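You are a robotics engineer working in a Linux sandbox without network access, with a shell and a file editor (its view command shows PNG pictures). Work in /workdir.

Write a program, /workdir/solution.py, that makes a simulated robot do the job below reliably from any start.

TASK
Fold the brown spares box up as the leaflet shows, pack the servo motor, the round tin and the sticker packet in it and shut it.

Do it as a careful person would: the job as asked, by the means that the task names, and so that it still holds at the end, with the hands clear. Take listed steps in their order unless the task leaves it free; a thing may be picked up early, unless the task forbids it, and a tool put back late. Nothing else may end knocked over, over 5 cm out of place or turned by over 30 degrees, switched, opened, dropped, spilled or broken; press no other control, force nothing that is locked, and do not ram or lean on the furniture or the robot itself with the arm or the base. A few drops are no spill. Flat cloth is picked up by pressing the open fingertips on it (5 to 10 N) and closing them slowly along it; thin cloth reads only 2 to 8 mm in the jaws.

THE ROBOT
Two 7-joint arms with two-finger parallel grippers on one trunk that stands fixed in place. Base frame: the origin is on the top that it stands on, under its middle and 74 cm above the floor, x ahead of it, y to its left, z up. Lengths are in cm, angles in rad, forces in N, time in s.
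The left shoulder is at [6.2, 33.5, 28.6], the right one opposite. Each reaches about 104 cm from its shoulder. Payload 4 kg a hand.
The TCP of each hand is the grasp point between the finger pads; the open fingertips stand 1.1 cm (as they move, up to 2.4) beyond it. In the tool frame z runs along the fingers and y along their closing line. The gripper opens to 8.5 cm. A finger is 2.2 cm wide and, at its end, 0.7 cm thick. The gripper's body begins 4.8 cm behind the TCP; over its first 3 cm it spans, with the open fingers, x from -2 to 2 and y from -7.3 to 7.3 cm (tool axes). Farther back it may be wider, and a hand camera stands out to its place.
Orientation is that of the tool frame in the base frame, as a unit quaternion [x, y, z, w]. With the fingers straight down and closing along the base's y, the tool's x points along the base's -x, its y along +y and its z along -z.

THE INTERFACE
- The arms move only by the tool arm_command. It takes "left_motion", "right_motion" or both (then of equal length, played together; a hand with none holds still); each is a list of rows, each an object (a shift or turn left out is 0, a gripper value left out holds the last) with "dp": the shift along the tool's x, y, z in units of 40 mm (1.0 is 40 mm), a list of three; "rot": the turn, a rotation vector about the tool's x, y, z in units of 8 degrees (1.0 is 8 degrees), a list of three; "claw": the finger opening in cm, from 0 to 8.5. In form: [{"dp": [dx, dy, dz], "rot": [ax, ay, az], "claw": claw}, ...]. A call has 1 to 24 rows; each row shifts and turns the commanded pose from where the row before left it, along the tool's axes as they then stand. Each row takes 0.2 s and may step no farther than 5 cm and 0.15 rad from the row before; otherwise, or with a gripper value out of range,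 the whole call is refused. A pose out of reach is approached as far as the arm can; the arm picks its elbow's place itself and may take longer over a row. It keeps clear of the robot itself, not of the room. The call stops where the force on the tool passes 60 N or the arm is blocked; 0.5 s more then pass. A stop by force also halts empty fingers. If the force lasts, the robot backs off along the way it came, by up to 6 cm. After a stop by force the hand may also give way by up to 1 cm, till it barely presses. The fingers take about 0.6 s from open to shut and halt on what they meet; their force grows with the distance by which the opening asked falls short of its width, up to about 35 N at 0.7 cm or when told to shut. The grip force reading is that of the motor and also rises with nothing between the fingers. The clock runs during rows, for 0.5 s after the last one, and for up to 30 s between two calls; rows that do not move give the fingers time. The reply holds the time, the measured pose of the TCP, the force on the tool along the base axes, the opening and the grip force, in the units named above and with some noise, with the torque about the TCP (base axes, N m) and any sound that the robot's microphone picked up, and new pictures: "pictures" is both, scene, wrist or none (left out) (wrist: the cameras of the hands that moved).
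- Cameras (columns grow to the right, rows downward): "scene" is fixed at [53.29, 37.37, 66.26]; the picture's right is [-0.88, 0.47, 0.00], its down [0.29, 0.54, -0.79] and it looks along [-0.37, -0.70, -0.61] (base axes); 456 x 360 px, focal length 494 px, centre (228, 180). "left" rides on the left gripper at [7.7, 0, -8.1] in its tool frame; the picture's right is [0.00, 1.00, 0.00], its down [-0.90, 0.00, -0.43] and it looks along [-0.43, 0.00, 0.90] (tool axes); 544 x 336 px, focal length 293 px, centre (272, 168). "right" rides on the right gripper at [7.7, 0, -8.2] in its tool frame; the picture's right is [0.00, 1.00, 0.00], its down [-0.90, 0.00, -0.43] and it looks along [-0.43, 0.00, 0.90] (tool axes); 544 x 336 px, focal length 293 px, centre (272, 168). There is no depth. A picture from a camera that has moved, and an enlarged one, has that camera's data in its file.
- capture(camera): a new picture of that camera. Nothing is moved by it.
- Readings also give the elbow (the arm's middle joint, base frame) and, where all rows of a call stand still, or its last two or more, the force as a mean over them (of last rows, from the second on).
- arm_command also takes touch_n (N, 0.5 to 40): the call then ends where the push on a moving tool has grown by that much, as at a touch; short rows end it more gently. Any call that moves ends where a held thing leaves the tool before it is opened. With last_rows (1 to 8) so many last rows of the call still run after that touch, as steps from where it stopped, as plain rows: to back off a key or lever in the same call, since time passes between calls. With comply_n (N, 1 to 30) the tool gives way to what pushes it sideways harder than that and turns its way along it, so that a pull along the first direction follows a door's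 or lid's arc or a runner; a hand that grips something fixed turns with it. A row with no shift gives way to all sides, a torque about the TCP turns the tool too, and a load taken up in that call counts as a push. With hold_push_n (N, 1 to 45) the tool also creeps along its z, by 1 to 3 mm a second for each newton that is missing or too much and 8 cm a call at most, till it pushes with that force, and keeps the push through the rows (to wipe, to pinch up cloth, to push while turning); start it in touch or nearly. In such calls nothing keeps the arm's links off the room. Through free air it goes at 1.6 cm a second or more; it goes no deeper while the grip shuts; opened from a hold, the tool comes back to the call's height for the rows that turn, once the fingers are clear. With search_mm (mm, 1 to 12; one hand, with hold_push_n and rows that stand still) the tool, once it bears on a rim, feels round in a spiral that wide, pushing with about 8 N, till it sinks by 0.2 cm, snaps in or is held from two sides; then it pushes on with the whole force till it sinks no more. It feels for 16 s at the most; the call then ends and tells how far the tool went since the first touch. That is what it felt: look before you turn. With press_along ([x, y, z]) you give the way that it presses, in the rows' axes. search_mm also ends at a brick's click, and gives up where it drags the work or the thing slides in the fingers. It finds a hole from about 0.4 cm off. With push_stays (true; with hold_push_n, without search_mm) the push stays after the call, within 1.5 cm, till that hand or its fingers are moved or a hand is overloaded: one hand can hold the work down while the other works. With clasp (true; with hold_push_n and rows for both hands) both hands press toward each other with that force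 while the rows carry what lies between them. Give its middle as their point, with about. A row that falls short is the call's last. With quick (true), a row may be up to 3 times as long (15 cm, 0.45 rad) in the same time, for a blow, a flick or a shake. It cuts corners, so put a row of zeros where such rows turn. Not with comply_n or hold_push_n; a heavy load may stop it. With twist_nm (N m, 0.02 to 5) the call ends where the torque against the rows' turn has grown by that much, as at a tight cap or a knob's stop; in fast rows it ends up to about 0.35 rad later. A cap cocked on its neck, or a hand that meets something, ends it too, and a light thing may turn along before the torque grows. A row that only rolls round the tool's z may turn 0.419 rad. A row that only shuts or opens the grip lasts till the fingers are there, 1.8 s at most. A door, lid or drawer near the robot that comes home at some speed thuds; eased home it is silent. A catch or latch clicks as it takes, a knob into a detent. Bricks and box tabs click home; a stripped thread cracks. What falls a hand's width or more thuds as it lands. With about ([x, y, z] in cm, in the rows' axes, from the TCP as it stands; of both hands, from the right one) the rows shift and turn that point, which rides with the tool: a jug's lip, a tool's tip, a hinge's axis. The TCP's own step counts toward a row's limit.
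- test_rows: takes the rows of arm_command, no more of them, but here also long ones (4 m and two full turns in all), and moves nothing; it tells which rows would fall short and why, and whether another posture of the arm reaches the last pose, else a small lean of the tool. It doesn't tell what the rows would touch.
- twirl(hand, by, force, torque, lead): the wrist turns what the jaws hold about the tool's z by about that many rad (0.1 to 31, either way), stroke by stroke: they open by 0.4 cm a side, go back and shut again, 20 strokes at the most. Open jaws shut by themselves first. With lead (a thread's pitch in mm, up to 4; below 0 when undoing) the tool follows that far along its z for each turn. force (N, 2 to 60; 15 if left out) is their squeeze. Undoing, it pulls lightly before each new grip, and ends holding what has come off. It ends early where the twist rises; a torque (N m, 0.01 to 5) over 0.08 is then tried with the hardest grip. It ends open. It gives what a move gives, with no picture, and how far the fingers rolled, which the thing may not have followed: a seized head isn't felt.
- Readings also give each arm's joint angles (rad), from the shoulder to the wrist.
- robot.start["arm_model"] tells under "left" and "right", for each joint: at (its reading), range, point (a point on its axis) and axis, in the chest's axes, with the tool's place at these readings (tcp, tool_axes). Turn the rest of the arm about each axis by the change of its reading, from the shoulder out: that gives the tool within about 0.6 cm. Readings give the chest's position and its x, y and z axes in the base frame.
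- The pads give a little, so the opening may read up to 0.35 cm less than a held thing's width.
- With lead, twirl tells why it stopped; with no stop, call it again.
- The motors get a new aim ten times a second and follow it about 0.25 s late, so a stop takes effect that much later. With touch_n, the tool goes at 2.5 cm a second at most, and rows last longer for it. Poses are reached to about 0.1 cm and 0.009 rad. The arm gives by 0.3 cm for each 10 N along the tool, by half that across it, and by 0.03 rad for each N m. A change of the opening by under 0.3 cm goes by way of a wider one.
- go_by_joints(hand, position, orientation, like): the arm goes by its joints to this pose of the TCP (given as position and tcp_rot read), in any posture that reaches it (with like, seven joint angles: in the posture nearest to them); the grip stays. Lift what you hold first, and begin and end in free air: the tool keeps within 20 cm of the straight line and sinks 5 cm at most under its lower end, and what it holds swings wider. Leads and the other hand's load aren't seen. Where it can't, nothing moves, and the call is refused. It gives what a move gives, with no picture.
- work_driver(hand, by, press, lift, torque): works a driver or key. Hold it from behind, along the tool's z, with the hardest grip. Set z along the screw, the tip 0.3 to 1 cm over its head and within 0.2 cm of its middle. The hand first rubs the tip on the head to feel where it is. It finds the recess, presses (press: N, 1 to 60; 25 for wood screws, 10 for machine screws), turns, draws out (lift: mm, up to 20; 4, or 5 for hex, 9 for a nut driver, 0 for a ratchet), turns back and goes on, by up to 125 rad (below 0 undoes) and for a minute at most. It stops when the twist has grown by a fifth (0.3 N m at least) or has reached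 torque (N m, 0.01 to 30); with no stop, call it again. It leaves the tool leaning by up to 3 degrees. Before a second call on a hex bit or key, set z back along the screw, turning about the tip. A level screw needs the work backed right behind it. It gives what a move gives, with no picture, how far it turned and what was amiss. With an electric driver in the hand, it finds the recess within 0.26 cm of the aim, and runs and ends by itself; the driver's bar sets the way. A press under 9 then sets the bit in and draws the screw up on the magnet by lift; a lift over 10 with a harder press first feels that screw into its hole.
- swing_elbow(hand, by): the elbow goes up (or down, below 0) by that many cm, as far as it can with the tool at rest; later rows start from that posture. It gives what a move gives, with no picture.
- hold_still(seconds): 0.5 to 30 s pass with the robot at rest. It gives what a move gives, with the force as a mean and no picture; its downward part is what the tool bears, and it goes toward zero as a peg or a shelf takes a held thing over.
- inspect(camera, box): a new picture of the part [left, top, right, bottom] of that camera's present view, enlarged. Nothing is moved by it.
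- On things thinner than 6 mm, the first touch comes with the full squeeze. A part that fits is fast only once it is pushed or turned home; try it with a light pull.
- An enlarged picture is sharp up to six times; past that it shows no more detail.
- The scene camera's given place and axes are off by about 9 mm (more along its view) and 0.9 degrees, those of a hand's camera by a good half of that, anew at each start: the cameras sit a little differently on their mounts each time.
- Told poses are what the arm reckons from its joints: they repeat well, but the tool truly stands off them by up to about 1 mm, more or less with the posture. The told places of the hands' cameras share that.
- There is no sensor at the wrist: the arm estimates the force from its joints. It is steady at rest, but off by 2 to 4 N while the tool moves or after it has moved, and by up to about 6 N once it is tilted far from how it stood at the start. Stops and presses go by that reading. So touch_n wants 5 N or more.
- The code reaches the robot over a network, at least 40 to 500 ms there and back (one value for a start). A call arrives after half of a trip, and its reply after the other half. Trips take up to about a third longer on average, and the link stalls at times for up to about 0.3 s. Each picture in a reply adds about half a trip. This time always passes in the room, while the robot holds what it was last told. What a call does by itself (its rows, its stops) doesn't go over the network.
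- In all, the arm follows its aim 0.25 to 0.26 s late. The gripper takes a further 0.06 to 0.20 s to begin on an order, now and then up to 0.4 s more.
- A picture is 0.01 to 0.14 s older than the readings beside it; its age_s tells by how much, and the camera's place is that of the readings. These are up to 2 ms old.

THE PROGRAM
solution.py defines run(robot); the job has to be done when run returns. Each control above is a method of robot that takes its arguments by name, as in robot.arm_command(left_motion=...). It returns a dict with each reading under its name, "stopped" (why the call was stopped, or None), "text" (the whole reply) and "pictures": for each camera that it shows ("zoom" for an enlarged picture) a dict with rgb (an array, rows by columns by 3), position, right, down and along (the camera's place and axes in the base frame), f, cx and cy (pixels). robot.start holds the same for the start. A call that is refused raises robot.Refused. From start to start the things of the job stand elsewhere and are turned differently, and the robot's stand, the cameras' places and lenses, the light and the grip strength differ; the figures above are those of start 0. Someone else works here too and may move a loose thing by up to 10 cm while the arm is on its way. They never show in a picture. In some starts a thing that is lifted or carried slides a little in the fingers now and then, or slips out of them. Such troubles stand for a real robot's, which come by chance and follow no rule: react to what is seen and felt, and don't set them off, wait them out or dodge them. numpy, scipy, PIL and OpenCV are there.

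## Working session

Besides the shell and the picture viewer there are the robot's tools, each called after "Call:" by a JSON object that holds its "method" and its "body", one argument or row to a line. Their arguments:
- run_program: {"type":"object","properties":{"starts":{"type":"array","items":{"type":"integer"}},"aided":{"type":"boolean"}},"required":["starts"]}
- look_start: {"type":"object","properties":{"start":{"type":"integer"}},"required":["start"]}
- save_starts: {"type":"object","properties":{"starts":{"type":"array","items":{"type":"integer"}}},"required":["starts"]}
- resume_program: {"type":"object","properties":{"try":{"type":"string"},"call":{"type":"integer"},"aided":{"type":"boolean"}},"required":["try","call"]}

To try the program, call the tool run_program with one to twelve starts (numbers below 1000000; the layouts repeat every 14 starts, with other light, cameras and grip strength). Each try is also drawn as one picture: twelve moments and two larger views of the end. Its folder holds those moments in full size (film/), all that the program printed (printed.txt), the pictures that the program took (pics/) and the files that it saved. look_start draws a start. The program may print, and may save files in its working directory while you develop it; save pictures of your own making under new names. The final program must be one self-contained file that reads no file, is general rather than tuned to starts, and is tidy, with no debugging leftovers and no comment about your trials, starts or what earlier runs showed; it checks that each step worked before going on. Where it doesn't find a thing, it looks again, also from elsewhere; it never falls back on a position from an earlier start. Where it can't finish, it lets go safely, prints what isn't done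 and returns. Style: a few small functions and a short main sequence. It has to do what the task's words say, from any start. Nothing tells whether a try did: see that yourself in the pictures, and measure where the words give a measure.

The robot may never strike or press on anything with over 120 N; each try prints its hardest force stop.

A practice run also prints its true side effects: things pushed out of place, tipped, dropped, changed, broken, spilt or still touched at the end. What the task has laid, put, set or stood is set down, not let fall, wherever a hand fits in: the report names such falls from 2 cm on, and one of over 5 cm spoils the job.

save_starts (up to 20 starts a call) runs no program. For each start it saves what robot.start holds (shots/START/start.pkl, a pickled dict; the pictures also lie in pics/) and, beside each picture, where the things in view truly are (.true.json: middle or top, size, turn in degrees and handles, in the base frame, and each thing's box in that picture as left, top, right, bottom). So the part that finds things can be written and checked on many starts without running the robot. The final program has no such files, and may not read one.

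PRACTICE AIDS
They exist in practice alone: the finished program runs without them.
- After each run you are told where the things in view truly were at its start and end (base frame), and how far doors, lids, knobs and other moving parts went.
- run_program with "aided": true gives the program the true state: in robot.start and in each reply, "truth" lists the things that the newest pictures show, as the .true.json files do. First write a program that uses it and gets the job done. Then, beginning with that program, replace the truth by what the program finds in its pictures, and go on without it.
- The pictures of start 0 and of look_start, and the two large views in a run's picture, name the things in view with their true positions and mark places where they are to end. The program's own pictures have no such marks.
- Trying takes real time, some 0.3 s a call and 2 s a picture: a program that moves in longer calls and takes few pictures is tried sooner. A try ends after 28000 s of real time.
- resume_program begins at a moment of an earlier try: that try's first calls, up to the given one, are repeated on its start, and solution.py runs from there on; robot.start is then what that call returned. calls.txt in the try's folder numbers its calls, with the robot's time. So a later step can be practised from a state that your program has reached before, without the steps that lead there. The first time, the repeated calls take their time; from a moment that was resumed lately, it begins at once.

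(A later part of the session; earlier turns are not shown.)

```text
truly, at the start (base frame, cm): brown spares box middle [28.8, -22.8, 0.1], turned 98.0 degrees; servo motor middle [41.0, -44.0, 1.0], turned -32.0 degrees; brown spares box inside top [28.7, -22.8, 0.2], turned 98.0 degrees; round tin middle [30.2, -42.2, 1.0], turned -117.0 degrees; sticker packet middle [19.0, -42.6, 0.9], turned -51.0 degrees; brown spares box right front ear middle [37.5, -10.8, 0.1], turned to -0.0 degrees (shut 90.0, open 0.0); brown spares box inner wall middle [44.6, -20.7, 0.1], turned to -0.0 degrees (shut 90.0, open 0.0); brown spares box wall top middle [41.7, -21.0, 0.1], turned to -0.0 degrees (shut 90.0, open 0.0); brown spares box front wall middle [38.9, -21.4, 0.1], turned to -0.0 degrees (shut 90.0, open 0.0); brown spares box left front ear middle [40.3, -32.1, 0.1], turned to -0.0 degrees (shut 90.0, open 0.0); brown spares box right side middle [27.4, -12.1, 0.1], turned to -0.0 degrees (shut 90.0, open 0.0); brown spares box left side middle [30.3, -33.4, 0.1], turned to -0.0 degrees (shut 90.0, open 0.0)
truly, at the end (base frame, cm): brown spares box middle [36.9, -16.7, 0.1], turned 87.0 degrees; brown spares box left lid wing middle [36.3, -24.3, 3.3], turned to 92.4 degrees (shut 90.0, open 0.0); brown spares box left side middle [36.5, -24.8, 2.8], turned to 89.3 degrees (shut 90.0, open 0.0); brown spares box right lid wing middle [37.0, -9.1, 3.3], turned to 93.2 degrees (shut 90.0, open 0.0); brown spares box right side middle [37.2, -8.6, 2.8], turned to 89.3 degrees (shut 90.0, open 0.0); brown spares box lid middle [36.3, -16.7, 5.4], turned to 92.5 degrees (shut 90.0, open 0.0); brown spares box wall top middle [44.1, -17.0, 5.4], turned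 to 89.7 degrees (shut 90.0, open 0.0); brown spares box back wall middle [29.3, -16.4, 2.8], turned to 87.8 degrees (shut 90.0, open 0.0); brown spares box inner wall middle [43.8, -17.0, 2.8], turned to 89.5 degrees (shut 90.0, open 0.0); brown spares box front wall middle [44.3, -17.0, 2.8], turned to 89.5 degrees (shut 90.0, open 0.0); red t-shirt middle [22.5, 24.8, 2.6], its own corners (two of the hem, then the upper outer ends) [[28.0, 27.1, 0.6], [25.4, 22.4, 0.2], [21.6, 28.1, 0.1], [22.6, 10.2, 0.7]], the middle of its top edge [18.5, 21.0, 0.2], 20% lying open
truly, parts that move: brown spares box right front ear turns from 90 (shut) to 0 (open) degrees: -0 at the start, -22.2 to 157.4 on the way, 89.6 at the end; brown spares box inner wall turns from 90 (shut) to 0 (open) degrees: -0 at the start, -0 to 131.7 on the way, 89.5 at the end; brown spares box wall top turns from 90 (shut) to 0 (open) degrees: -0 at the start, -0.1 to 90.7 on the way, 89.7 at the end; brown spares box front wall turns from 90 (shut) to 0 (open) degrees: -0 at the start, -0.1 to 90.5 on the way, 89.5 at the end; brown spares box left front ear turns from 90 (shut) to 0 (open) degrees: -0 at the start, -17.5 to 161 on the way, 89.6 at the end; brown spares box right side turns from 90 (shut) to 0 (open) degrees: -0 at the start, -0 to 147 on the way, 89.3 at the end; brown spares box left side turns from 90 (shut) to 0 (open) degrees: -0 at the start, -0 to 145.4 on the way, 89.3 at the end; brown spares box left back ear turns from 90 (shut) to 0 (open) degrees: 0 at the start, -17.5 to 160 on the way, 89.5 at the end
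The box is folded, packed and shut.

start 201: the program ran to its end; ended at 1102 s after 389 calls; force stops 0; side effects: none; picture: runs/078_start201/film.png
truly, at the start (base frame, cm): brown spares box middle [26.9, -21.1, 0.1], turned 82.0 degrees; servo motor middle [38.7, -40.2, 1.0], turned 166.0 degrees; brown spares box inside top [26.7, -21.1, 0.2], turned 82.0 degrees; sticker packet middle [21.2, -39.7, 0.9], turned 115.0 degrees; brown spares box left front ear middle [35.5, -33.1, 0.1], turned to -0.0 degrees (shut 90.0, open 0.0); brown spares box right front ear middle [38.4, -11.8, 0.1], turned to -0.0 degrees (shut 90.0, open 0.0); brown spares box left side middle [25.4, -31.7, 0.1], turned to -0.0 degrees (shut 90.0, open 0.0); brown spares box inner wall middle [42.6, -23.2, 0.1], turned to -0.0 degrees (shut 90.0, open 0.0); brown spares box wall top middle [39.8, -22.8, 0.1], turned to -0.0 degrees (shut 90.0, open 0.0); brown spares box front wall middle [36.9, -22.4, 0.1], turned to -0.0 degrees (shut 90.0, open 0.0); brown spares box right side middle [28.3, -10.4, 0.1], turned to -0.0 degrees (shut 90.0, open 0.0); brown spares box left back ear middle [15.5, -30.4, 0.1], turned to 0.0 degrees (shut 90.0, open 0.0)
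truly, at the end (base frame, cm): brown spares box right lid wing middle [36.3, -8.2, 3.2], turned to 92.6 degrees (shut 90.0, open 0.0); brown spares box left lid wing middle [36.1, -23.5, 3.2], turned to 92.6 degrees (shut 90.0, open 0.0); brown spares box right side middle [36.5, -7.8, 2.8], turned to 90.1 degrees (shut 90.0, open 0.0); brown spares box left side middle [36.3, -24.0, 2.8], turned to 89.4 degrees (shut 90.0, open 0.0); brown spares box lid middle [35.9, -15.9, 5.3], turned to 92.9 degrees (shut 90.0, open 0.0); brown spares box back wall middle [28.9, -15.8, 2.8], turned to 87.8 degrees (shut 90.0, open 0.0); brown spares box wall top middle [43.7, -16.0, 5.4], turned to 90.7 degrees (shut 90.0, open 0.0); brown spares box lid flap middle [43.1, -16.0, 3.0], turned to 86.9 degrees (shut 90.0, open 0.0); brown spares box inner wall middle [43.4, -16.0, 2.8], turned to 88.5 degrees (shut 90.0, open 0.0); brown spares box front wall middle [43.9, -16.0, 2.8], turned to 89.5 degrees (shut 90.0, open 0.0); red t-shirt middle [22.5, 29.8, 2.6], its own corners (two of the hem, then the upper outer ends) [[28.0, 32.1, 0.6], [25.4, 27.4, 0.2], [21.6, 33.1, 0.1], [22.6, 15.2, 0.7]], the middle of its top edge [18.5, 26.0, 0.2], 20% lying open
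truly, parts that move: brown spares box left front ear turns from 90 (shut) to 0 (open) degrees: -0 at the start, -22.8 to 157.3 on the way, 89.6 at the end; brown spares box right front ear turns from 90 (shut) to 0 (open) degrees: -0 at the start, -13.6 to 161.8 on the way, 89.6 at the end; brown spares box left side turns from 90 (shut) to 0 (open) degrees: -0 at the start, -0 to 147.2 on the way, 89.4 at the end; brown spares box inner wall turns from 90 (shut) to 0 (open) degrees: -0 at the start, -0.1 to 133.8 on the way, 88.5 at the end; brown spares box wall top turns from 90 (shut) to 0 (open) degrees: -0 at the start, -0.1 to 91.4 on the way, 90.7 at the end; brown spares box front wall turns from 90 (shut) to 0 (open) degrees: -0 at the start, -0.1 to 90.5 on the way, 89.5 at the end; brown spares box right side turns from 90 (shut) to 0 (open) degrees: -0 at the start, -0 to 144.4 on the way, 90.1 at the end; brown spares box left back ear turns from 90 (shut) to 0 (open) degrees: 0 at the start, -22.7 to 159.1 on the way, 89.5 at the end
The box is folded, packed and shut.

start 202: the program ran to its end; ended at 983 s after 394 calls; force stops 0; side effects: none; picture: runs/078_start202/film.png
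truly, at the start (base frame, cm): brown spares box middle [26.9, -28.7, 0.1], turned 94.0 degrees; servo motor middle [38.4, -49.7, 1.0], turned 115.0 degrees; brown spares box inside top [26.7, -28.7, 0.2], turned 94.0 degrees; round tin middle [28.9, -49.8, 1.0], turned 124.0 degrees; sticker packet middle [20.7, -49.1, 0.9], turned -49.0 degrees; brown spares box right front ear middle [36.2, -17.2, 0.1], turned to -0.0 degrees (shut 90.0, open 0.0); brown spares box inner wall middle [42.7, -27.5, 0.1], turned to -0.0 degrees (shut 90.0, open 0.0); brown spares box left front ear middle [37.8, -38.6, 0.1], turned to -0.0 degrees (shut 90.0, open 0.0); brown spares box wall top middle [39.8, -27.7, 0.1], turned to -0.0 degrees (shut 90.0, open 0.0); brown spares box front wall middle [36.9, -27.9, 0.1], turned to -0.0 degrees (shut 90.0, open 0.0); brown spares box right side middle [26.0, -17.9, 0.1], turned to -0.0 degrees (shut 90.0, open 0.0); brown spares box left side middle [27.7, -39.4, 0.1], turned to -0.0 degrees (shut 90.0, open 0.0); brown spares box left back ear middle [17.6, -40.1, 0.1], turned to 0.0 degrees (shut 90.0, open 0.0); brown spares box right back ear middle [16.0, -18.7, 0.1], turned to 0.0 degrees (shut 90.0, open 0.0); red t-shirt middle [22.5, 19.8, 2.6], its own corners (two of the hem, then the upper outer ends) [[28.0, 22.1, 0.6], [25.4, 17.4, 0.2], [21.6, 23.1, 0.1], [22.6, 5.2, 0.7]], the middle of its top edge [18.5, 16.0, 0.2], 20% lying open
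truly, at the end (base frame, cm): brown spares box left lid wing middle [36.4, -24.3, 3.3], turned to 94.1 degrees (shut 90.0, open 0.0); brown spares box right lid wing middle [36.4, -9.1, 3.3], turned to 93.3 degrees (shut 90.0, open 0.0); brown spares box left side middle [36.6, -24.8, 2.8], turned to 90.0 degrees (shut 90.0, open 0.0); brown spares box right side middle [36.6, -8.6, 2.8], turned to 89.5 degrees (shut 90.0, open 0.0); brown spares box lid middle [36.0, -16.7, 5.3], turned to 92.8 degrees (shut 90.0, open 0.0); brown spares box back wall middle [29.0, -16.7, 2.8], turned to 87.8 degrees (shut 90.0, open 0.0); brown spares box wall top middle [43.8, -16.7, 5.4], turned to 91.1 degrees (shut 90.0, open 0.0); red t-shirt middle [22.5, 19.8, 2.6], its own corners (two of the hem, then the upper outer ends) [[28.0, 22.1, 0.6], [25.4, 17.4, 0.2], [21.6, 23.1, 0.1], [22.6, 5.2, 0.7]], the middle of its top edge [18.5, 16.0, 0.2], 20% lying open; brown spares box lid flap middle [43.2, -16.7, 3.0], turned to 87.1 degrees (shut 90.0, open 0.0); brown spares box inner wall middle [43.6, -16.7, 2.8], turned to 88.1 degrees (shut 90.0, open 0.0); brown spares box front wall middle [44.1, -16.7, 2.8], turned to 89.5 degrees (shut 90.0, open 0.0)
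truly, parts that move: brown spares box right front ear turns from 90 (shut) to 0 (open) degrees: -0 at the start, -20.8 to 159 on the way, 89.6 at the end; brown spares box inner wall turns from 90 (shut) to 0 (open) degrees: -0 at the start, -0.1 to 135.7 on the way, 88.1 at the end; brown spares box left front ear turns from 90 (shut) to 0 (open) degrees: -0 at the start, -20.1 to 160 on the way, 89.6 at the end; brown spares box wall top turns from 90 (shut) to 0 (open) degrees: -0 at the start, -0.1 to 92.2 on the way, 91.1 at the end; brown spares box front wall turns from 90 (shut) to 0 (open) degrees: -0 at the start, -0.1 to 90.5 on the way, 89.5 at the end; brown spares box right side turns from 90 (shut) to 0 (open) degrees: -0 at the start, -0 to 146.5 on the way, 89.5 at the end; brown spares box left side turns from 90 (shut) to 0 (open) degrees: -0 at the start, -0 to 146.3 on the way, 90 at the end; brown spares box left back ear turns from 90 (shut) to 0 (open) degrees: 0 at the start, -20.1 to 159.6 on the way, 89.5 at the end
The box is folded, packed and shut.

start 203: the program ran to its end; ended at 998 s after 407 calls; force stops 0; side effects: none; picture: runs/078_start203/film.png
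truly, at the start (base frame, cm): brown spares box middle [29.0, -25.7, 0.1], turned 117.0 degrees; servo motor middle [38.6, -50.0, 1.0], turned -85.0 degrees; brown spares box inside top [28.9, -25.7, 0.2], turned 117.0 degrees; round tin middle [26.2, -48.5, 1.0], turned 65.0 degrees; sticker packet middle [10.1, -51.3, 0.9], turned 37.0 degrees; brown spares box inner wall middle [43.1, -18.4, 0.1], turned to -0.0 degrees (shut 90.0, open 0.0); brown spares box wall top middle [40.6, -19.7, 0.1], turned to -0.0 degrees (shut 90.0, open 0.0); brown spares box left side middle [33.9, -35.2, 0.1], turned to -0.0 degrees (shut 90.0, open 0.0); brown spares box left back ear middle [25.0, -39.8, 0.1], turned to 0.0 degrees (shut 90.0, open 0.0); brown spares box right front ear middle [33.2, -11.5, 0.1], turned to -0.0 degrees (shut 90.0, open 0.0); brown spares box front wall middle [38.0, -21.0, 0.1], turned to -0.0 degrees (shut 90.0, open 0.0); brown spares box left front ear middle [43.0, -30.6, 0.1], turned to -0.0 degrees (shut 90.0, open 0.0); brown spares box left lid wing middle [15.5, -43.6, 0.1], turned to 0.0 degrees (shut 90.0, open 0.0); brown spares box right side middle [24.1, -16.1, 0.1], turned to -0.0 degrees (shut 90.0, open 0.0)
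truly, at the end (base frame, cm): brown spares box left lid wing middle [36.5, -24.0, 3.2], turned to 94.6 degrees (shut 90.0, open 0.0); brown spares box right lid wing middle [36.5, -8.7, 3.2], turned to 91.3 degrees (shut 90.0, open 0.0); brown spares box left side middle [36.7, -24.5, 2.8], turned to 89.7 degrees (shut 90.0, open 0.0); brown spares box right side middle [36.7, -8.3, 2.8], turned to 89.4 degrees (shut 90.0, open 0.0); brown spares box lid middle [36.2, -16.4, 5.3], turned to 93.0 degrees (shut 90.0, open 0.0); brown spares box back wall middle [29.1, -16.4, 2.8], turned to 87.8 degrees (shut 90.0, open 0.0); brown spares box wall top middle [44.0, -16.4, 5.4], turned to 90.8 degrees (shut 90.0, open 0.0); red t-shirt middle [22.5, 19.8, 2.6], its own corners (two of the hem, then the upper outer ends) [[28.0, 22.1, 0.6], [25.4, 17.4, 0.2], [21.6, 23.1, 0.1], [22.6, 5.2, 0.7]], the middle of its top edge [18.5, 16.0, 0.2], 20% lying open; brown spares box inner wall middle [43.7, -16.4, 2.8], turned to 88.4 degrees (shut 90.0, open 0.0); brown spares box front wall middle [44.2, -16.4, 2.8], turned to 89.5 degrees (shut 90.0, open 0.0)
truly, parts that move: brown spares box inner wall turns from 90 (shut) to 0 (open) degrees: -0 at the start, -0 to 131.8 on the way, 88.4 at the end; brown spares box wall top turns from 90 (shut) to 0 (open) degrees: -0 at the start, -0.1 to 92.3 on the way, 90.8 at the end; brown spares box left side turns from 90 (shut) to 0 (open) degrees: -0 at the start, -0 to 146.9 on the way, 89.7 at the end; brown spares box left back ear turns from 90 (shut) to 0 (open) degrees: 0 at the start, -22.1 to 159.2 on the way, 89.5 at the end; brown spares box right front ear turns from 90 (shut) to 0 (open) degrees: -0 at the start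, -21.7 to 159.5 on the way, 89.6 at the end; brown spares box front wall turns from 90 (shut) to 0 (open) degrees: -0 at the start, -0.1 to 90.5 on the way, 89.5 at the end; brown spares box left front ear turns from 90 (shut) to 0 (open) degrees: -0 at the start, -22.1 to 157.3 on the way, 89.6 at the end; brown spares box left lid wing turns from 90 (shut) to 0 (open) degrees: 0 at the start, 0 to 159.9 on the way, 94.6 at the end
The box is folded, packed and shut.

start 205: the program ran to its end; ended at 982 s after 389 calls; force stops 0; side effects: none; picture: runs/078_start205/film.png
truly, at the start (base frame, cm): brown spares box middle [25.9, -15.9, 0.1], turned 106.0 degrees; servo motor middle [33.8, -39.2, 1.0], turned 120.0 degrees; brown spares box inside top [25.8, -15.9, 0.2], turned 106.0 degrees; round tin middle [24.7, -37.4, 1.0], turned 89.0 degrees; brown spares box inner wall middle [41.1, -11.5, 0.1], turned to -0.0 degrees (shut 90.0, open 0.0); brown spares box front wall middle [35.6, -13.0, 0.1], turned to -0.0 degrees (shut 90.0, open 0.0); brown spares box right front ear middle [32.7, -2.7, 0.1], turned to -0.0 degrees (shut 90.0, open 0.0); brown spares box left front ear middle [38.6, -23.3, 0.1], turned to -0.0 degrees (shut 90.0, open 0.0); brown spares box left side middle [28.9, -26.2, 0.1], turned to -0.0 degrees (shut 90.0, open 0.0)
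truly, at the end (base frame, cm): brown spares box left lid wing middle [36.5, -24.3, 3.4], turned to 93.5 degrees (shut 90.0, open 0.0); brown spares box right lid wing middle [36.5, -9.1, 3.4], turned to 93.4 degrees (shut 90.0, open 0.0); brown spares box left side middle [36.7, -24.8, 2.8], turned to 89.6 degrees (shut 90.0, open 0.0); brown spares box right side middle [36.7, -8.6, 2.8], turned to 90.1 degrees (shut 90.0, open 0.0); brown spares box lid middle [36.1, -16.7, 5.4], turned to 92.2 degrees (shut 90.0, open 0.0); brown spares box back wall middle [29.1, -16.7, 2.8], turned to 87.7 degrees (shut 90.0, open 0.0); brown spares box wall top middle [44.0, -16.7, 5.4], turned to 90.1 degrees (shut 90.0, open 0.0); brown spares box inner wall middle [43.7, -16.7, 2.8], turned to 89.1 degrees (shut 90.0, open 0.0); brown spares box front wall middle [44.2, -16.7, 2.8], turned to 89.5 degrees (shut 90.0, open 0.0); red t-shirt middle [22.5, 29.8, 2.6], its own corners (two of the hem, then the upper outer ends) [[28.0, 32.1, 0.6], [25.4, 27.4, 0.2], [21.6, 33.1, 0.1], [22.6, 15.2, 0.7]], the middle of its top edge [18.5, 26.0, 0.2], 20% lying open
truly, parts that move: brown spares box inner wall turns from 90 (shut) to 0 (open) degrees: -0 at the start, -0.1 to 137.8 on the way, 89.1 at the end; brown spares box front wall turns from 90 (shut) to 0 (open) degrees: -0 at the start, -0 to 90.5 on the way, 89.5 at the end; brown spares box right front ear turns from 90 (shut) to 0 (open) degrees: -0 at the start, -22.3 to 159.9 on the way, 89.6 at the end; brown spares box left front ear turns from 90 (shut) to 0 (open) degrees: -0 at the start, -22.8 to 158.1 on the way, 89.6 at the end; brown spares box left side turns from 90 (shut) to 0 (open) degrees: -0 at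 the start, -0 to 147.2 on the way, 89.6 at the end; brown spares box left back ear turns from 90 (shut) to 0 (open) degrees: 0 at the start, -22.7 to 159.9 on the way, 89.5 at the end; brown spares box back wall turns from 90 (shut) to 0 (open) degrees: -0 at the start, -3.3 to 90.5 on the way, 87.7 at the end; brown spares box left lid wing turns from 90 (shut) to 0 (open) degrees: 0 at the start, 0 to 157.8 on the way, 93.5 at the end
The box is folded, packed and shut.

start 206: the program ran to its end; ended at 954 s after 385 calls; force stops 0; side effects: none; picture: runs/078_start206/film.png
truly, at the start (base frame, cm): brown spares box middle [26.1, -20.7, 0.1], turned 106.0 degrees; servo motor middle [33.0, -41.1, 1.0], turned -68.0 degrees; brown spares box inside top [26.0, -20.7, 0.2], turned 106.0 degrees; round tin middle [40.7, -43.9, 1.0], turned -127.0 degrees; brown spares box right front ear middle [32.9, -7.5, 0.1], turned to -0.0 degrees (shut 90.0, open 0.0); brown spares box inner wall middle [41.4, -16.2, 0.1], turned to -0.0 degrees (shut 90.0, open 0.0); brown spares box wall top middle [38.6, -17.0, 0.1], turned to -0.0 degrees (shut 90.0, open 0.0); brown spares box front wall middle [35.9, -17.8, 0.1], turned to -0.0 degrees (shut 90.0, open 0.0); brown spares box right side middle [23.1, -10.3, 0.1], turned to -0.0 degrees (shut 90.0, open 0.0); brown spares box left side middle [29.1, -31.0, 0.1], turned to -0.0 degrees (shut 90.0, open 0.0); brown spares box right back ear middle [13.5, -13.2, 0.1], turned to 0.0 degrees (shut 90.0, open 0.0); brown spares box left front ear middle [38.9, -28.1, 0.1], turned to -0.0 degrees (shut 90.0, open 0.0); brown spares box left back ear middle [19.5, -33.8, 0.1], turned to 0.0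 degrees (shut 90.0, open 0.0); brown spares box back wall middle [16.4, -23.5, 0.1], turned to -0.0 degrees (shut 90.0, open 0.0); red t-shirt middle [22.5, 29.8, 2.6], its own corners (two of the hem, then the upper outer ends) [[28.0, 32.1, 0.6], [25.4, 27.4, 0.2], [21.6, 33.1, 0.1], [22.6, 15.2, 0.7]], the middle of its top edge [18.5, 26.0, 0.2], 20% lying open; brown spares box left lid wing middle [9.4, -35.7, 0.1], turned to 0.0 degrees (shut 90.0, open 0.0)
truly, at the end (base frame, cm): brown spares box right lid wing middle [36.4, -8.4, 3.3], turned to 91.2 degrees (shut 90.0, open 0.0); brown spares box left lid wing middle [36.5, -23.7, 3.3], turned to 94.3 degrees (shut 90.0, open 0.0); brown spares box right side middle [36.6, -8.0, 2.8], turned to 90.1 degrees (shut 90.0, open 0.0); brown spares box left side middle [36.7, -24.2, 2.8], turned to 89.6 degrees (shut 90.0, open 0.0); brown spares box lid middle [36.1, -16.1, 5.4], turned to 92.6 degrees (shut 90.0, open 0.0); brown spares box back wall middle [29.1, -16.1, 2.8], turned to 87.8 degrees (shut 90.0, open 0.0); brown spares box wall top middle [43.9, -16.1, 5.4], turned to 90.1 degrees (shut 90.0, open 0.0); brown spares box lid flap middle [43.3, -16.1, 3.1], turned to 87.3 degrees (shut 90.0, open 0.0); brown spares box inner wall middle [43.6, -16.1, 2.8], turned to 89.1 degrees (shut 90.0, open 0.0); brown spares box front wall middle [44.1, -16.1, 2.8], turned to 89.5 degrees (shut 90.0, open 0.0); red t-shirt middle [22.5, 29.8, 2.6], its own corners (two of the hem, then the upper outer ends) [[28.0, 32.1, 0.6], [25.4, 27.4, 0.2], [21.6, 33.1, 0.1], [22.6, 15.2, 0.7]], the middle of its top edge [18.5, 26.0, 0.2], 20% lying open
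truly, parts that move: brown spares box right front ear turns from 90 (shut) to 0 (open) degrees: -0 at the start, -19.3 to 160 on the way, 89.6 at the end; brown spares box inner wall turns from 90 (shut) to 0 (open) degrees: -0 at the start, -0.1 to 128.9 on the way, 89.1 at the end; brown spares box wall top turns from 90 (shut) to 0 (open) degrees: -0 at the start, -0.1 to 91.8 on the way, 90.1 at the end; brown spares box front wall turns from 90 (shut) to 0 (open) degrees: -0 at the start, -0.1 to 90.5 on the way, 89.5 at the end; brown spares box right side turns from 90 (shut) to 0 (open) degrees: -0 at the start, -0 to 146 on the way, 90.1 at the end; brown spares box left side turns from 90 (shut) to 0 (open) degrees: -0 at the start, -0 to 147.7 on the way, 89.6 at the end; brown spares box right back ear turns from 90 (shut) to 0 (open) degrees: 0 at the start, -19.2 to 161.8 on the way, 89.5 at the end; brown spares box left front ear turns from 90 (shut) to 0 (open) degrees: -0 at the start, -24.4 to 158.2 on the way, 89.6 at the end
The box is folded, packed and shut.

start 207: the program ran to its end; ended at 1069 s after 394 calls; force stops 0; side effects: none; picture: runs/078_start207/film.png
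truly, at the start (base frame, cm): brown spares box middle [28.2, -26.9, 0.1], turned 107.0 degrees; servo motor middle [38.0, -48.4, 1.0], turned 120.0 degrees; brown spares box inside top [28.1, -26.9, 0.2], turned 107.0 degrees; round tin middle [27.6, -47.3, 1.0], turned -157.0 degrees; sticker packet middle [19.8, -48.0, 0.9], turned -157.0 degrees; brown spares box left side middle [31.4, -37.2, 0.1], turned to -0.0 degrees (shut 90.0, open 0.0); brown spares box left back ear middle [21.8, -40.1, 0.1], turned to 0.0 degrees (shut 90.0, open 0.0); brown spares box left front ear middle [41.1, -34.1, 0.1], turned to -0.0 degrees (shut 90.0, open 0.0); brown spares box left lid wing middle [11.8, -42.2, 0.1], turned to 0.0 degrees (shut 90.0, open 0.0); brown spares box back wall middle [18.5, -29.9, 0.1], turned to -0.0 degrees (shut 90.0, open 0.0); brown spares box right front ear middle [34.7, -13.6, 0.1], turned to -0.0 degrees (shut 90.0, open 0.0); brown spares box front wall middle [37.9, -23.9, 0.1], turned to -0.0 degrees (shut 90.0, open 0.0); brown spares box inner wall middle [43.4, -22.2, 0.1], turned to -0.0 degrees (shut 90.0, open 0.0); brown spares box wall top middle [40.6, -23.0, 0.1], turned to -0.0 degrees (shut 90.0, open 0.0); brown spares box lid middle [9.2, -32.7, 0.1], turned to 0.0 degrees (shut 90.0, open 0.0); brown spares box right side middle [25.0, -16.6, 0.1], turned to -0.0 degrees (shut 90.0, open 0.0)
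truly, at the end (base frame, cm): brown spares box middle [36.7, -16.7, 0.1], turned 90.0 degrees; brown spares box left lid wing middle [36.5, -24.2, 3.4], turned to 95.6 degrees (shut 90.0, open 0.0); brown spares box right lid wing middle [36.6, -9.0, 3.4], turned to 92.9 degrees (shut 90.0, open 0.0); brown spares box left side middle [36.7, -24.8, 2.8], turned to 89.7 degrees (shut 90.0, open 0.0); brown spares box right side middle [36.8, -8.5, 2.8], turned to 89.5 degrees (shut 90.0, open 0.0); brown spares box lid middle [36.2, -16.7, 5.4], turned to 91.9 degrees (shut 90.0, open 0.0); brown spares box back wall middle [29.2, -16.6, 2.8], turned to 87.7 degrees (shut 90.0, open 0.0); brown spares box wall top middle [44.0, -16.7, 5.4], turned to 90.5 degrees (shut 90.0, open 0.0); brown spares box lid flap middle [43.4, -16.7, 3.2], turned to 87.9 degrees (shut 90.0, open 0.0); red t-shirt middle [22.5, 19.8, 2.6], its own corners (two of the hem, then the upper outer ends) [[28.0, 22.1, 0.6], [25.4, 17.4, 0.2], [21.6, 23.1, 0.1], [22.6, 5.2, 0.7]], the middle of its top edge [18.5, 16.0, 0.2], 20% lying open; brown spares box inner wall middle [43.7, -16.7, 2.8], turned to 88.7 degrees (shut 90.0, open 0.0); brown spares box front wall middle [44.2, -16.7, 2.8], turned to 89.5 degrees (shut 90.0, open 0.0)
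truly, parts that move: brown spares box left side turns from 90 (shut) to 0 (open) degrees: -0 at the start, -0 to 146.7 on the way, 89.7 at the end; brown spares box left back ear turns from 90 (shut) to 0 (open) degrees: 0 at the start, -21.5 to 161.8 on the way, 89.5 at the end; brown spares box left front ear turns from 90 (shut) to 0 (open) degrees: -0 at the start, -21.6 to 159.7 on the way, 89.6 at the end; brown spares box left lid wing turns from 90 (shut) to 0 (open) degrees: 0 at the start, 0 to 161.2 on the way, 95.6 at the end; brown spares box back wall turns from 90 (shut) to 0 (open) degrees: -0 at the start, -3.1 to 90.5 on the way, 87.7 at the end; brown spares box right front ear turns from 90 (shut) to 0 (open) degrees: -0 at the start, -20.1 to 160 on the way, 89.6 at the end; brown spares box front wall turns from 90 (shut) to 0 (open) degrees: -0 at the start, -0.1 to 90.5 on the way, 89.5 at the end; brown spares box inner wall turns from 90 (shut) to 0 (open) degrees: -0 at the start, -0 to 134.5 on the way, 88.7 at the end
The box is folded, packed and shut.

start 212: the program ran to its end; ended at 1001 s after 390 calls; force stops 0; side effects: none; picture: runs/078_start212/film.png
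truly, at the start (base frame, cm): brown spares box middle [30.6, -19.0, 0.1], turned 102.0 degrees; servo motor middle [38.6, -39.1, 1.0], turned -164.0 degrees; brown spares box inside top [30.5, -19.0, 0.2], turned 102.0 degrees; round tin middle [29.8, -38.2, 1.0], turned 153.0 degrees; sticker packet middle [17.9, -38.8, 0.9], turned -51.0 degrees; brown spares box inner wall middle [46.1, -15.7, 0.1], turned to -0.0 degrees (shut 90.0, open 0.0); brown spares box right front ear middle [38.3, -6.4, 0.1], turned to -0.0 degrees (shut 90.0, open 0.0); brown spares box wall top middle [43.3, -16.3, 0.1], turned to -0.0 degrees (shut 90.0, open 0.0); brown spares box front wall middle [40.5, -16.9, 0.1], turned to -0.0 degrees (shut 90.0, open 0.0); brown spares box left side middle [32.9, -29.5, 0.1], turned to -0.0 degrees (shut 90.0, open 0.0); brown spares box left front ear middle [42.8, -27.3, 0.1], turned to -0.0 degrees (shut 90.0, open 0.0); brown spares box left back ear middle [23.0, -31.6, 0.1], turned to 0.0 degrees (shut 90.0, open 0.0); brown spares box right side middle [28.4, -8.5, 0.1], turned to -0.0 degrees (shut 90.0, open 0.0); brown spares box left lid wing middle [12.9, -32.8, 0.1], turned to 0.0 degrees (shut 90.0, open 0.0); brown spares box back wall middle [20.7, -21.1, 0.1], turned to -0.0 degrees (shut 90.0, open 0.0)
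truly, at the end (base frame, cm): brown spares box left lid wing middle [36.3, -23.9, 3.2], turned to 94.9 degrees (shut 90.0, open 0.0); brown spares box right lid wing middle [36.7, -8.7, 3.2], turned to 91.0 degrees (shut 90.0, open 0.0); brown spares box left side middle [36.5, -24.5, 2.8], turned to 89.7 degrees (shut 90.0, open 0.0); brown spares box right side middle [36.9, -8.3, 2.8], turned to 89.7 degrees (shut 90.0, open 0.0); brown spares box lid middle [36.2, -16.4, 5.2], turned to 93.6 degrees (shut 90.0, open 0.0); brown spares box back wall middle [29.2, -16.2, 2.8], turned to 87.8 degrees (shut 90.0, open 0.0); brown spares box wall top middle [44.0, -16.6, 5.4], turned to 90.9 degrees (shut 90.0, open 0.0); brown spares box lid flap middle [43.3, -16.6, 2.8], turned to 86.3 degrees (shut 90.0, open 0.0); brown spares box inner wall middle [43.7, -16.6, 2.8], turned to 88.3 degrees (shut 90.0, open 0.0); brown spares box front wall middle [44.2, -16.6, 2.8], turned to 89.5 degrees (shut 90.0, open 0.0); red t-shirt middle [22.5, 29.8, 2.6], its own corners (two of the hem, then the upper outer ends) [[28.0, 32.1, 0.6], [25.4, 27.4, 0.2], [21.6, 33.1, 0.1], [22.6, 15.2, 0.7]], the middle of its top edge [18.5, 26.0, 0.2], 20% lying open
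truly, parts that move: brown spares box inner wall turns from 90 (shut) to 0 (open) degrees: -0 at the start, -0 to 136.1 on the way, 88.3 at the end; brown spares box right front ear turns from 90 (shut) to 0 (open) degrees: -0 at the start, -19 to 156.7 on the way, 89.6 at the end; brown spares box wall top turns from 90 (shut) to 0 (open) degrees: -0 at the start, -0 to 92 on the way, 90.9 at the end; brown spares box front wall turns from 90 (shut) to 0 (open) degrees: -0 at the start, -0.1 to 90.5 on the way, 89.5 at the end; brown spares box left side turns from 90 (shut) to 0 (open) degrees: -0 at the start, -0 to 145.8 on the way, 89.7 at the end; brown spares box left front ear turns from 90 (shut) to 0 (open) degrees: -0 at the start, -18.7 to 158.3 on the way, 89.6 at the end; brown spares box left back ear turns from 90 (shut) to 0 (open) degrees: 0 at the start, -18.6 to 159.7 on the way, 89.5 at the end; brown spares box right side turns from 90 (shut) to 0 (open) degrees: -0 at the start, -0 to 145.9 on the way, 89.7 at the end
The box is folded, packed and shut.

start 213: the program ran to its end; ended at 1056 s after 394 calls; force stops 0; side effects: none; picture: runs/078_start213/film.png
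truly, at the start (base frame, cm): brown spares box middle [34.7, -20.5, 0.1], turned 91.0 degrees; servo motor middle [28.8, -41.4, 1.0], turned -92.0 degrees; brown spares box inside top [34.6, -20.5, 0.2], turned 91.0 degrees; round tin middle [37.8, -39.8, 1.0], turned -11.0 degrees; sticker packet middle [17.1, -38.4, 0.9], turned -45.0 degrees; brown spares box right front ear middle [44.6, -9.5, 0.1], turned to -0.0 degrees (shut 90.0, open 0.0); brown spares box inner wall middle [50.5, -20.1, 0.1], turned to -0.0 degrees (shut 90.0, open 0.0); brown spares box wall top middle [47.7, -20.2, 0.1], turned to -0.0 degrees (shut 90.0, open 0.0); brown spares box front wall middle [44.8, -20.2, 0.1], turned to -0.0 degrees (shut 90.0, open 0.0); brown spares box right side middle [34.4, -9.7, 0.1], turned to -0.0 degrees (shut 90.0, open 0.0); brown spares box left front ear middle [45.1, -31.0, 0.1], turned to -0.0 degrees (shut 90.0, open 0.0); brown spares box left side middle [34.9, -31.2, 0.1], turned to -0.0 degrees (shut 90.0, open 0.0); brown spares box right back ear middle [24.4, -10.0, 0.1], turned to 0.0 degrees (shut 90.0, open 0.0)
truly, at the end (base frame, cm): brown spares box left lid wing middle [37.3, -24.4, 3.3], turned to 94.4 degrees (shut 90.0, open 0.0); brown spares box left side middle [37.5, -24.9, 2.8], turned to 89.4 degrees (shut 90.0, open 0.0); brown spares box right lid wing middle [37.3, -9.1, 3.3], turned to 92.7 degrees (shut 90.0, open 0.0); brown spares box right side middle [37.5, -8.7, 2.8], turned to 89.9 degrees (shut 90.0, open 0.0); brown spares box lid middle [37.0, -16.8, 5.4], turned to 92.3 degrees (shut 90.0, open 0.0); brown spares box back wall middle [30.0, -16.8, 2.8], turned to 87.8 degrees (shut 90.0, open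 0.0); brown spares box wall top middle [44.8, -16.8, 5.4], turned to 92.2 degrees (shut 90.0, open 0.0); brown spares box lid flap middle [44.2, -16.8, 3.1], turned to 87.5 degrees (shut 90.0, open 0.0); brown spares box inner wall middle [44.5, -16.8, 2.8], turned to 87.0 degrees (shut 90.0, open 0.0); brown spares box front wall middle [45.0, -16.8, 2.8], turned to 89.5 degrees (shut 90.0, open 0.0); red t-shirt middle [22.5, 29.8, 2.6], its own corners (two of the hem, then the upper outer ends) [[28.0, 32.1, 0.6], [25.4, 27.4, 0.2], [21.6, 33.1, 0.1], [22.6, 15.2, 0.7]], the middle of its top edge [18.5, 26.0, 0.2], 20% lying open
truly, parts that move: brown spares box right front ear turns from 90 (shut) to 0 (open) degrees: -0 at the start, -18.2 to 161.6 on the way, 89.6 at the end; brown spares box inner wall turns from 90 (shut) to 0 (open) degrees: -0 at the start, -0 to 133.6 on the way, 87 at the end; brown spares box wall top turns from 90 (shut) to 0 (open) degrees: -0 at the start, -0 to 93.4 on the way, 92.2 at the end; brown spares box front wall turns from 90 (shut) to 0 (open) degrees: -0 at the start, -0.1 to 90.5 on the way, 89.5 at the end; brown spares box right side turns from 90 (shut) to 0 (open) degrees: -0 at the start, -0.1 to 145.6 on the way, 89.9 at the end; brown spares box left front ear turns from 90 (shut) to 0 (open) degrees: -0 at the start, -26.5 to 157 on the way, 89.6 at the end; brown spares box left side turns from 90 (shut) to 0 (open) degrees: -0 at the start, -0 to 148.5 on the way, 89.4 at the end; brown spares box right back ear turns from 90 (shut) to 0 (open) degrees: 0 at the start, -18.2 to 159.7 on the way, 89.5 at the end
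The box is folded, packed and shut.
```

```bash
cd /workdir; ls runs | tail -20; cat runs/078_start218/log.txt | head -200
```

```text
070_start63
071_start47
072_start47
073_start47
074_start47
075_start47
076_start134
077_start134
078_start200
078_start201
078_start202
078_start203
078_start204
078_start205
078_start206
078_start207
078_start212
078_start213
078_start218
078_start232
[24] cal [ 20.  -16.5 -50.1] [-0.1  0.1 -0.4 -0.2  0.3 -0.1] [ 0.6 -0.1  0.9  0.2 -0.   0. ]
room [ 61.  -16.5 -44.6] [  34.     6.7 -131. ] ser[ 20.9 -41.5] rou[ 42.2 -27.8] sti[ 34.3 -35.3]
[ 38.  -33.  -41.6] [ 39.5 -27.5 -29.6] [ 38.  -26.5 -31.6] [ 40.  -27.5 -23.6] [ 36.  -32.  -33.6] [ 38.5 -30.  -25.6] [ 38.  -25.   -9.6] [ 33.  -22.5 -15.6] [ 38.5 -23.5   4.4]
[25] sticker p [ 34.3 -35.3] 159 d0.1
[28] sticker p [ 34.5 -35.3] 160 d0.1
[36] sticker p [ 54.4 -14.6] 21 d0.1
[40] [ 20.  -16.5 -50.1] q0.92
[41] round tin [ 42. -28.] 0 d0.1
[44] round tin [ 42.4 -27.9] 0 d0.2
[52] round tin [ 23.  -49.8] 0 d0.2
[56] [ 20.  -16.5 -50.1] q0.92
drag
[69] [ 30.7 -27.2 -49.4] q1.00
drag
[80] [ 38.3 -33.3 -41.7] q1.00
[90] cal [ 38.3 -33.3 -41.6] [-0.2  0.3 -0.3 -0.1  0.3 -0.1] [ 0.6 -0.   1.   0.3 -0.1  0.1]
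[110] [ 38.3 -33.3 -41.7] q0.94 S+=88
shift
[122] [ 39.4 -27.5 -30. ] q0.93
[142] [ 39.7 -27.7 -30.2] q0.88 S-=86
shift
[154] [ 38.  -26.5 -31.4] q0.87
[171] [ 38.  -26.5 -31.4] q0.89 S+=80 BE+=91
shift
[181] [ 40.  -27.6 -23.4] q0.89
[198] [ 40.1 -27.8 -23.9] q0.91 S-=78 BE-=93
[215] [ 40.1 -27.9 -24. ] q0.95 FE+=95
[232] [ 40.2 -28.1 -24.1] q0.98 FE-=95
shift
[244] [ 36.1 -32.1 -33.8] q0.99
[259] [ 36.  -32.1 -34.5] q0.99 S+=91 S-=89
shift
[271] [ 38.5 -30.1 -25.8] q0.99
[291] [ 38.6 -30.4 -25.7] q0.97 FW=37 IW=50
shift
[303] [ 38.  -25.1  -9.7] q0.97
[323] heard: click, click
[332] [ 38.6 -25.5 -10.6] q1.00 FW=91
shift
[344] [ 33.  -22.6 -15.6] q0.97
[361] [ 36.1 -23.2 -14.9] q0.79 BW=58
[361] [ 32.8 -22.3 -15.8] q0.09 BW=76
[371] [ 35.8 -23.4 -16.5] q0.72 W+=83
[371] [ 35.8 -23.4 -16.4] q0.71 W+=91
[371] [ 35.8 -23.4 -16.5] q0.73 W+=82
[371] [ 35.8 -23.4 -16.4] q0.72 W+=91
[371] [ 35.8 -23.4 -16.5] q0.73 W+=83
[371] [ 35.8 -23.4 -16.5] q0.70 W+=94
[386] [ 36.1 -23.7 -16.9] q0.77 W-=95
[386] [ 36.1 -23.7 -16.4] q0.74 W-=96
[386] [ 36.1 -23.7 -16.9] q0.77 W-=95
[386] [ 36.2 -23.7 -16.1] q0.69 W-=95
[386] [ 36.1 -23.7 -16.7] q0.77 W-=84
[386] [ 36.1 -23.7 -16.9] q0.77 W-=102
[405] [ 36.2 -23.6 -16.6] q0.98 BW=9 W+=90 W-=89 FL=58
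shift
[415] [ 33.1 -22.5 -15.9] q0.98
[432] [ 33.7 -22.3  -8.1] q0.38 BW=76
[432] [ 38.  -20.  -21.7] q0.32 BW=61
[434] [ 33.7 -22.3  -8.2] q0.38 BW=76
[434] [ 37.9 -19.9 -21.6] q0.34 BW=62
[434] LETGO the box is not seen in the shape that it should have
[444] [ 34.7 -22.1  -1.1] q0.27 BW=8 W+=128 W-=61 FL=124
[444] [ 42.1 -22.    2.4] q0.91 BW=12 W+=66 W-=89 FL=19
shift
[454] [ 33.  -22.7 -15.6] q0.97
[462] nohold left 0.0 [ 24.4 -25.4  33.2]
[464] nohold left 0.0 [ 24.4 -25.4  33.2]
[470] LETGO the lid did not stay in the near hand
[480] [ 33.3 -23.  -15.4] q0.97 BW=8 W+=59 W-=88 FL=17
[497] [ 34.9 -23.2 -16. ] q0.38 BW=73
[497] [ 34.8 -23.2 -16.7] q0.37 BW=75
[499] [ 34.  -23.3  -9. ] q0.51 BW=72
[499] [ 34.8 -23.2 -16.5] q0.38 BW=74
[499] LETGO the box is not seen in the shape that it should have
[509] [ 35.6 -23.7 -11.7] q0.24 BW=-5 W+=109 W-=61 FL=120
[509] [ 43.7 -24.8  -4.4] q0.97 BW=12 W+=58 W-=89 FL=19
[509] LETGO the box is not seen in the shape that it should have
Not done: folding the lid, packing, shutting the box (the box is not seen in the shape that it should have).
```

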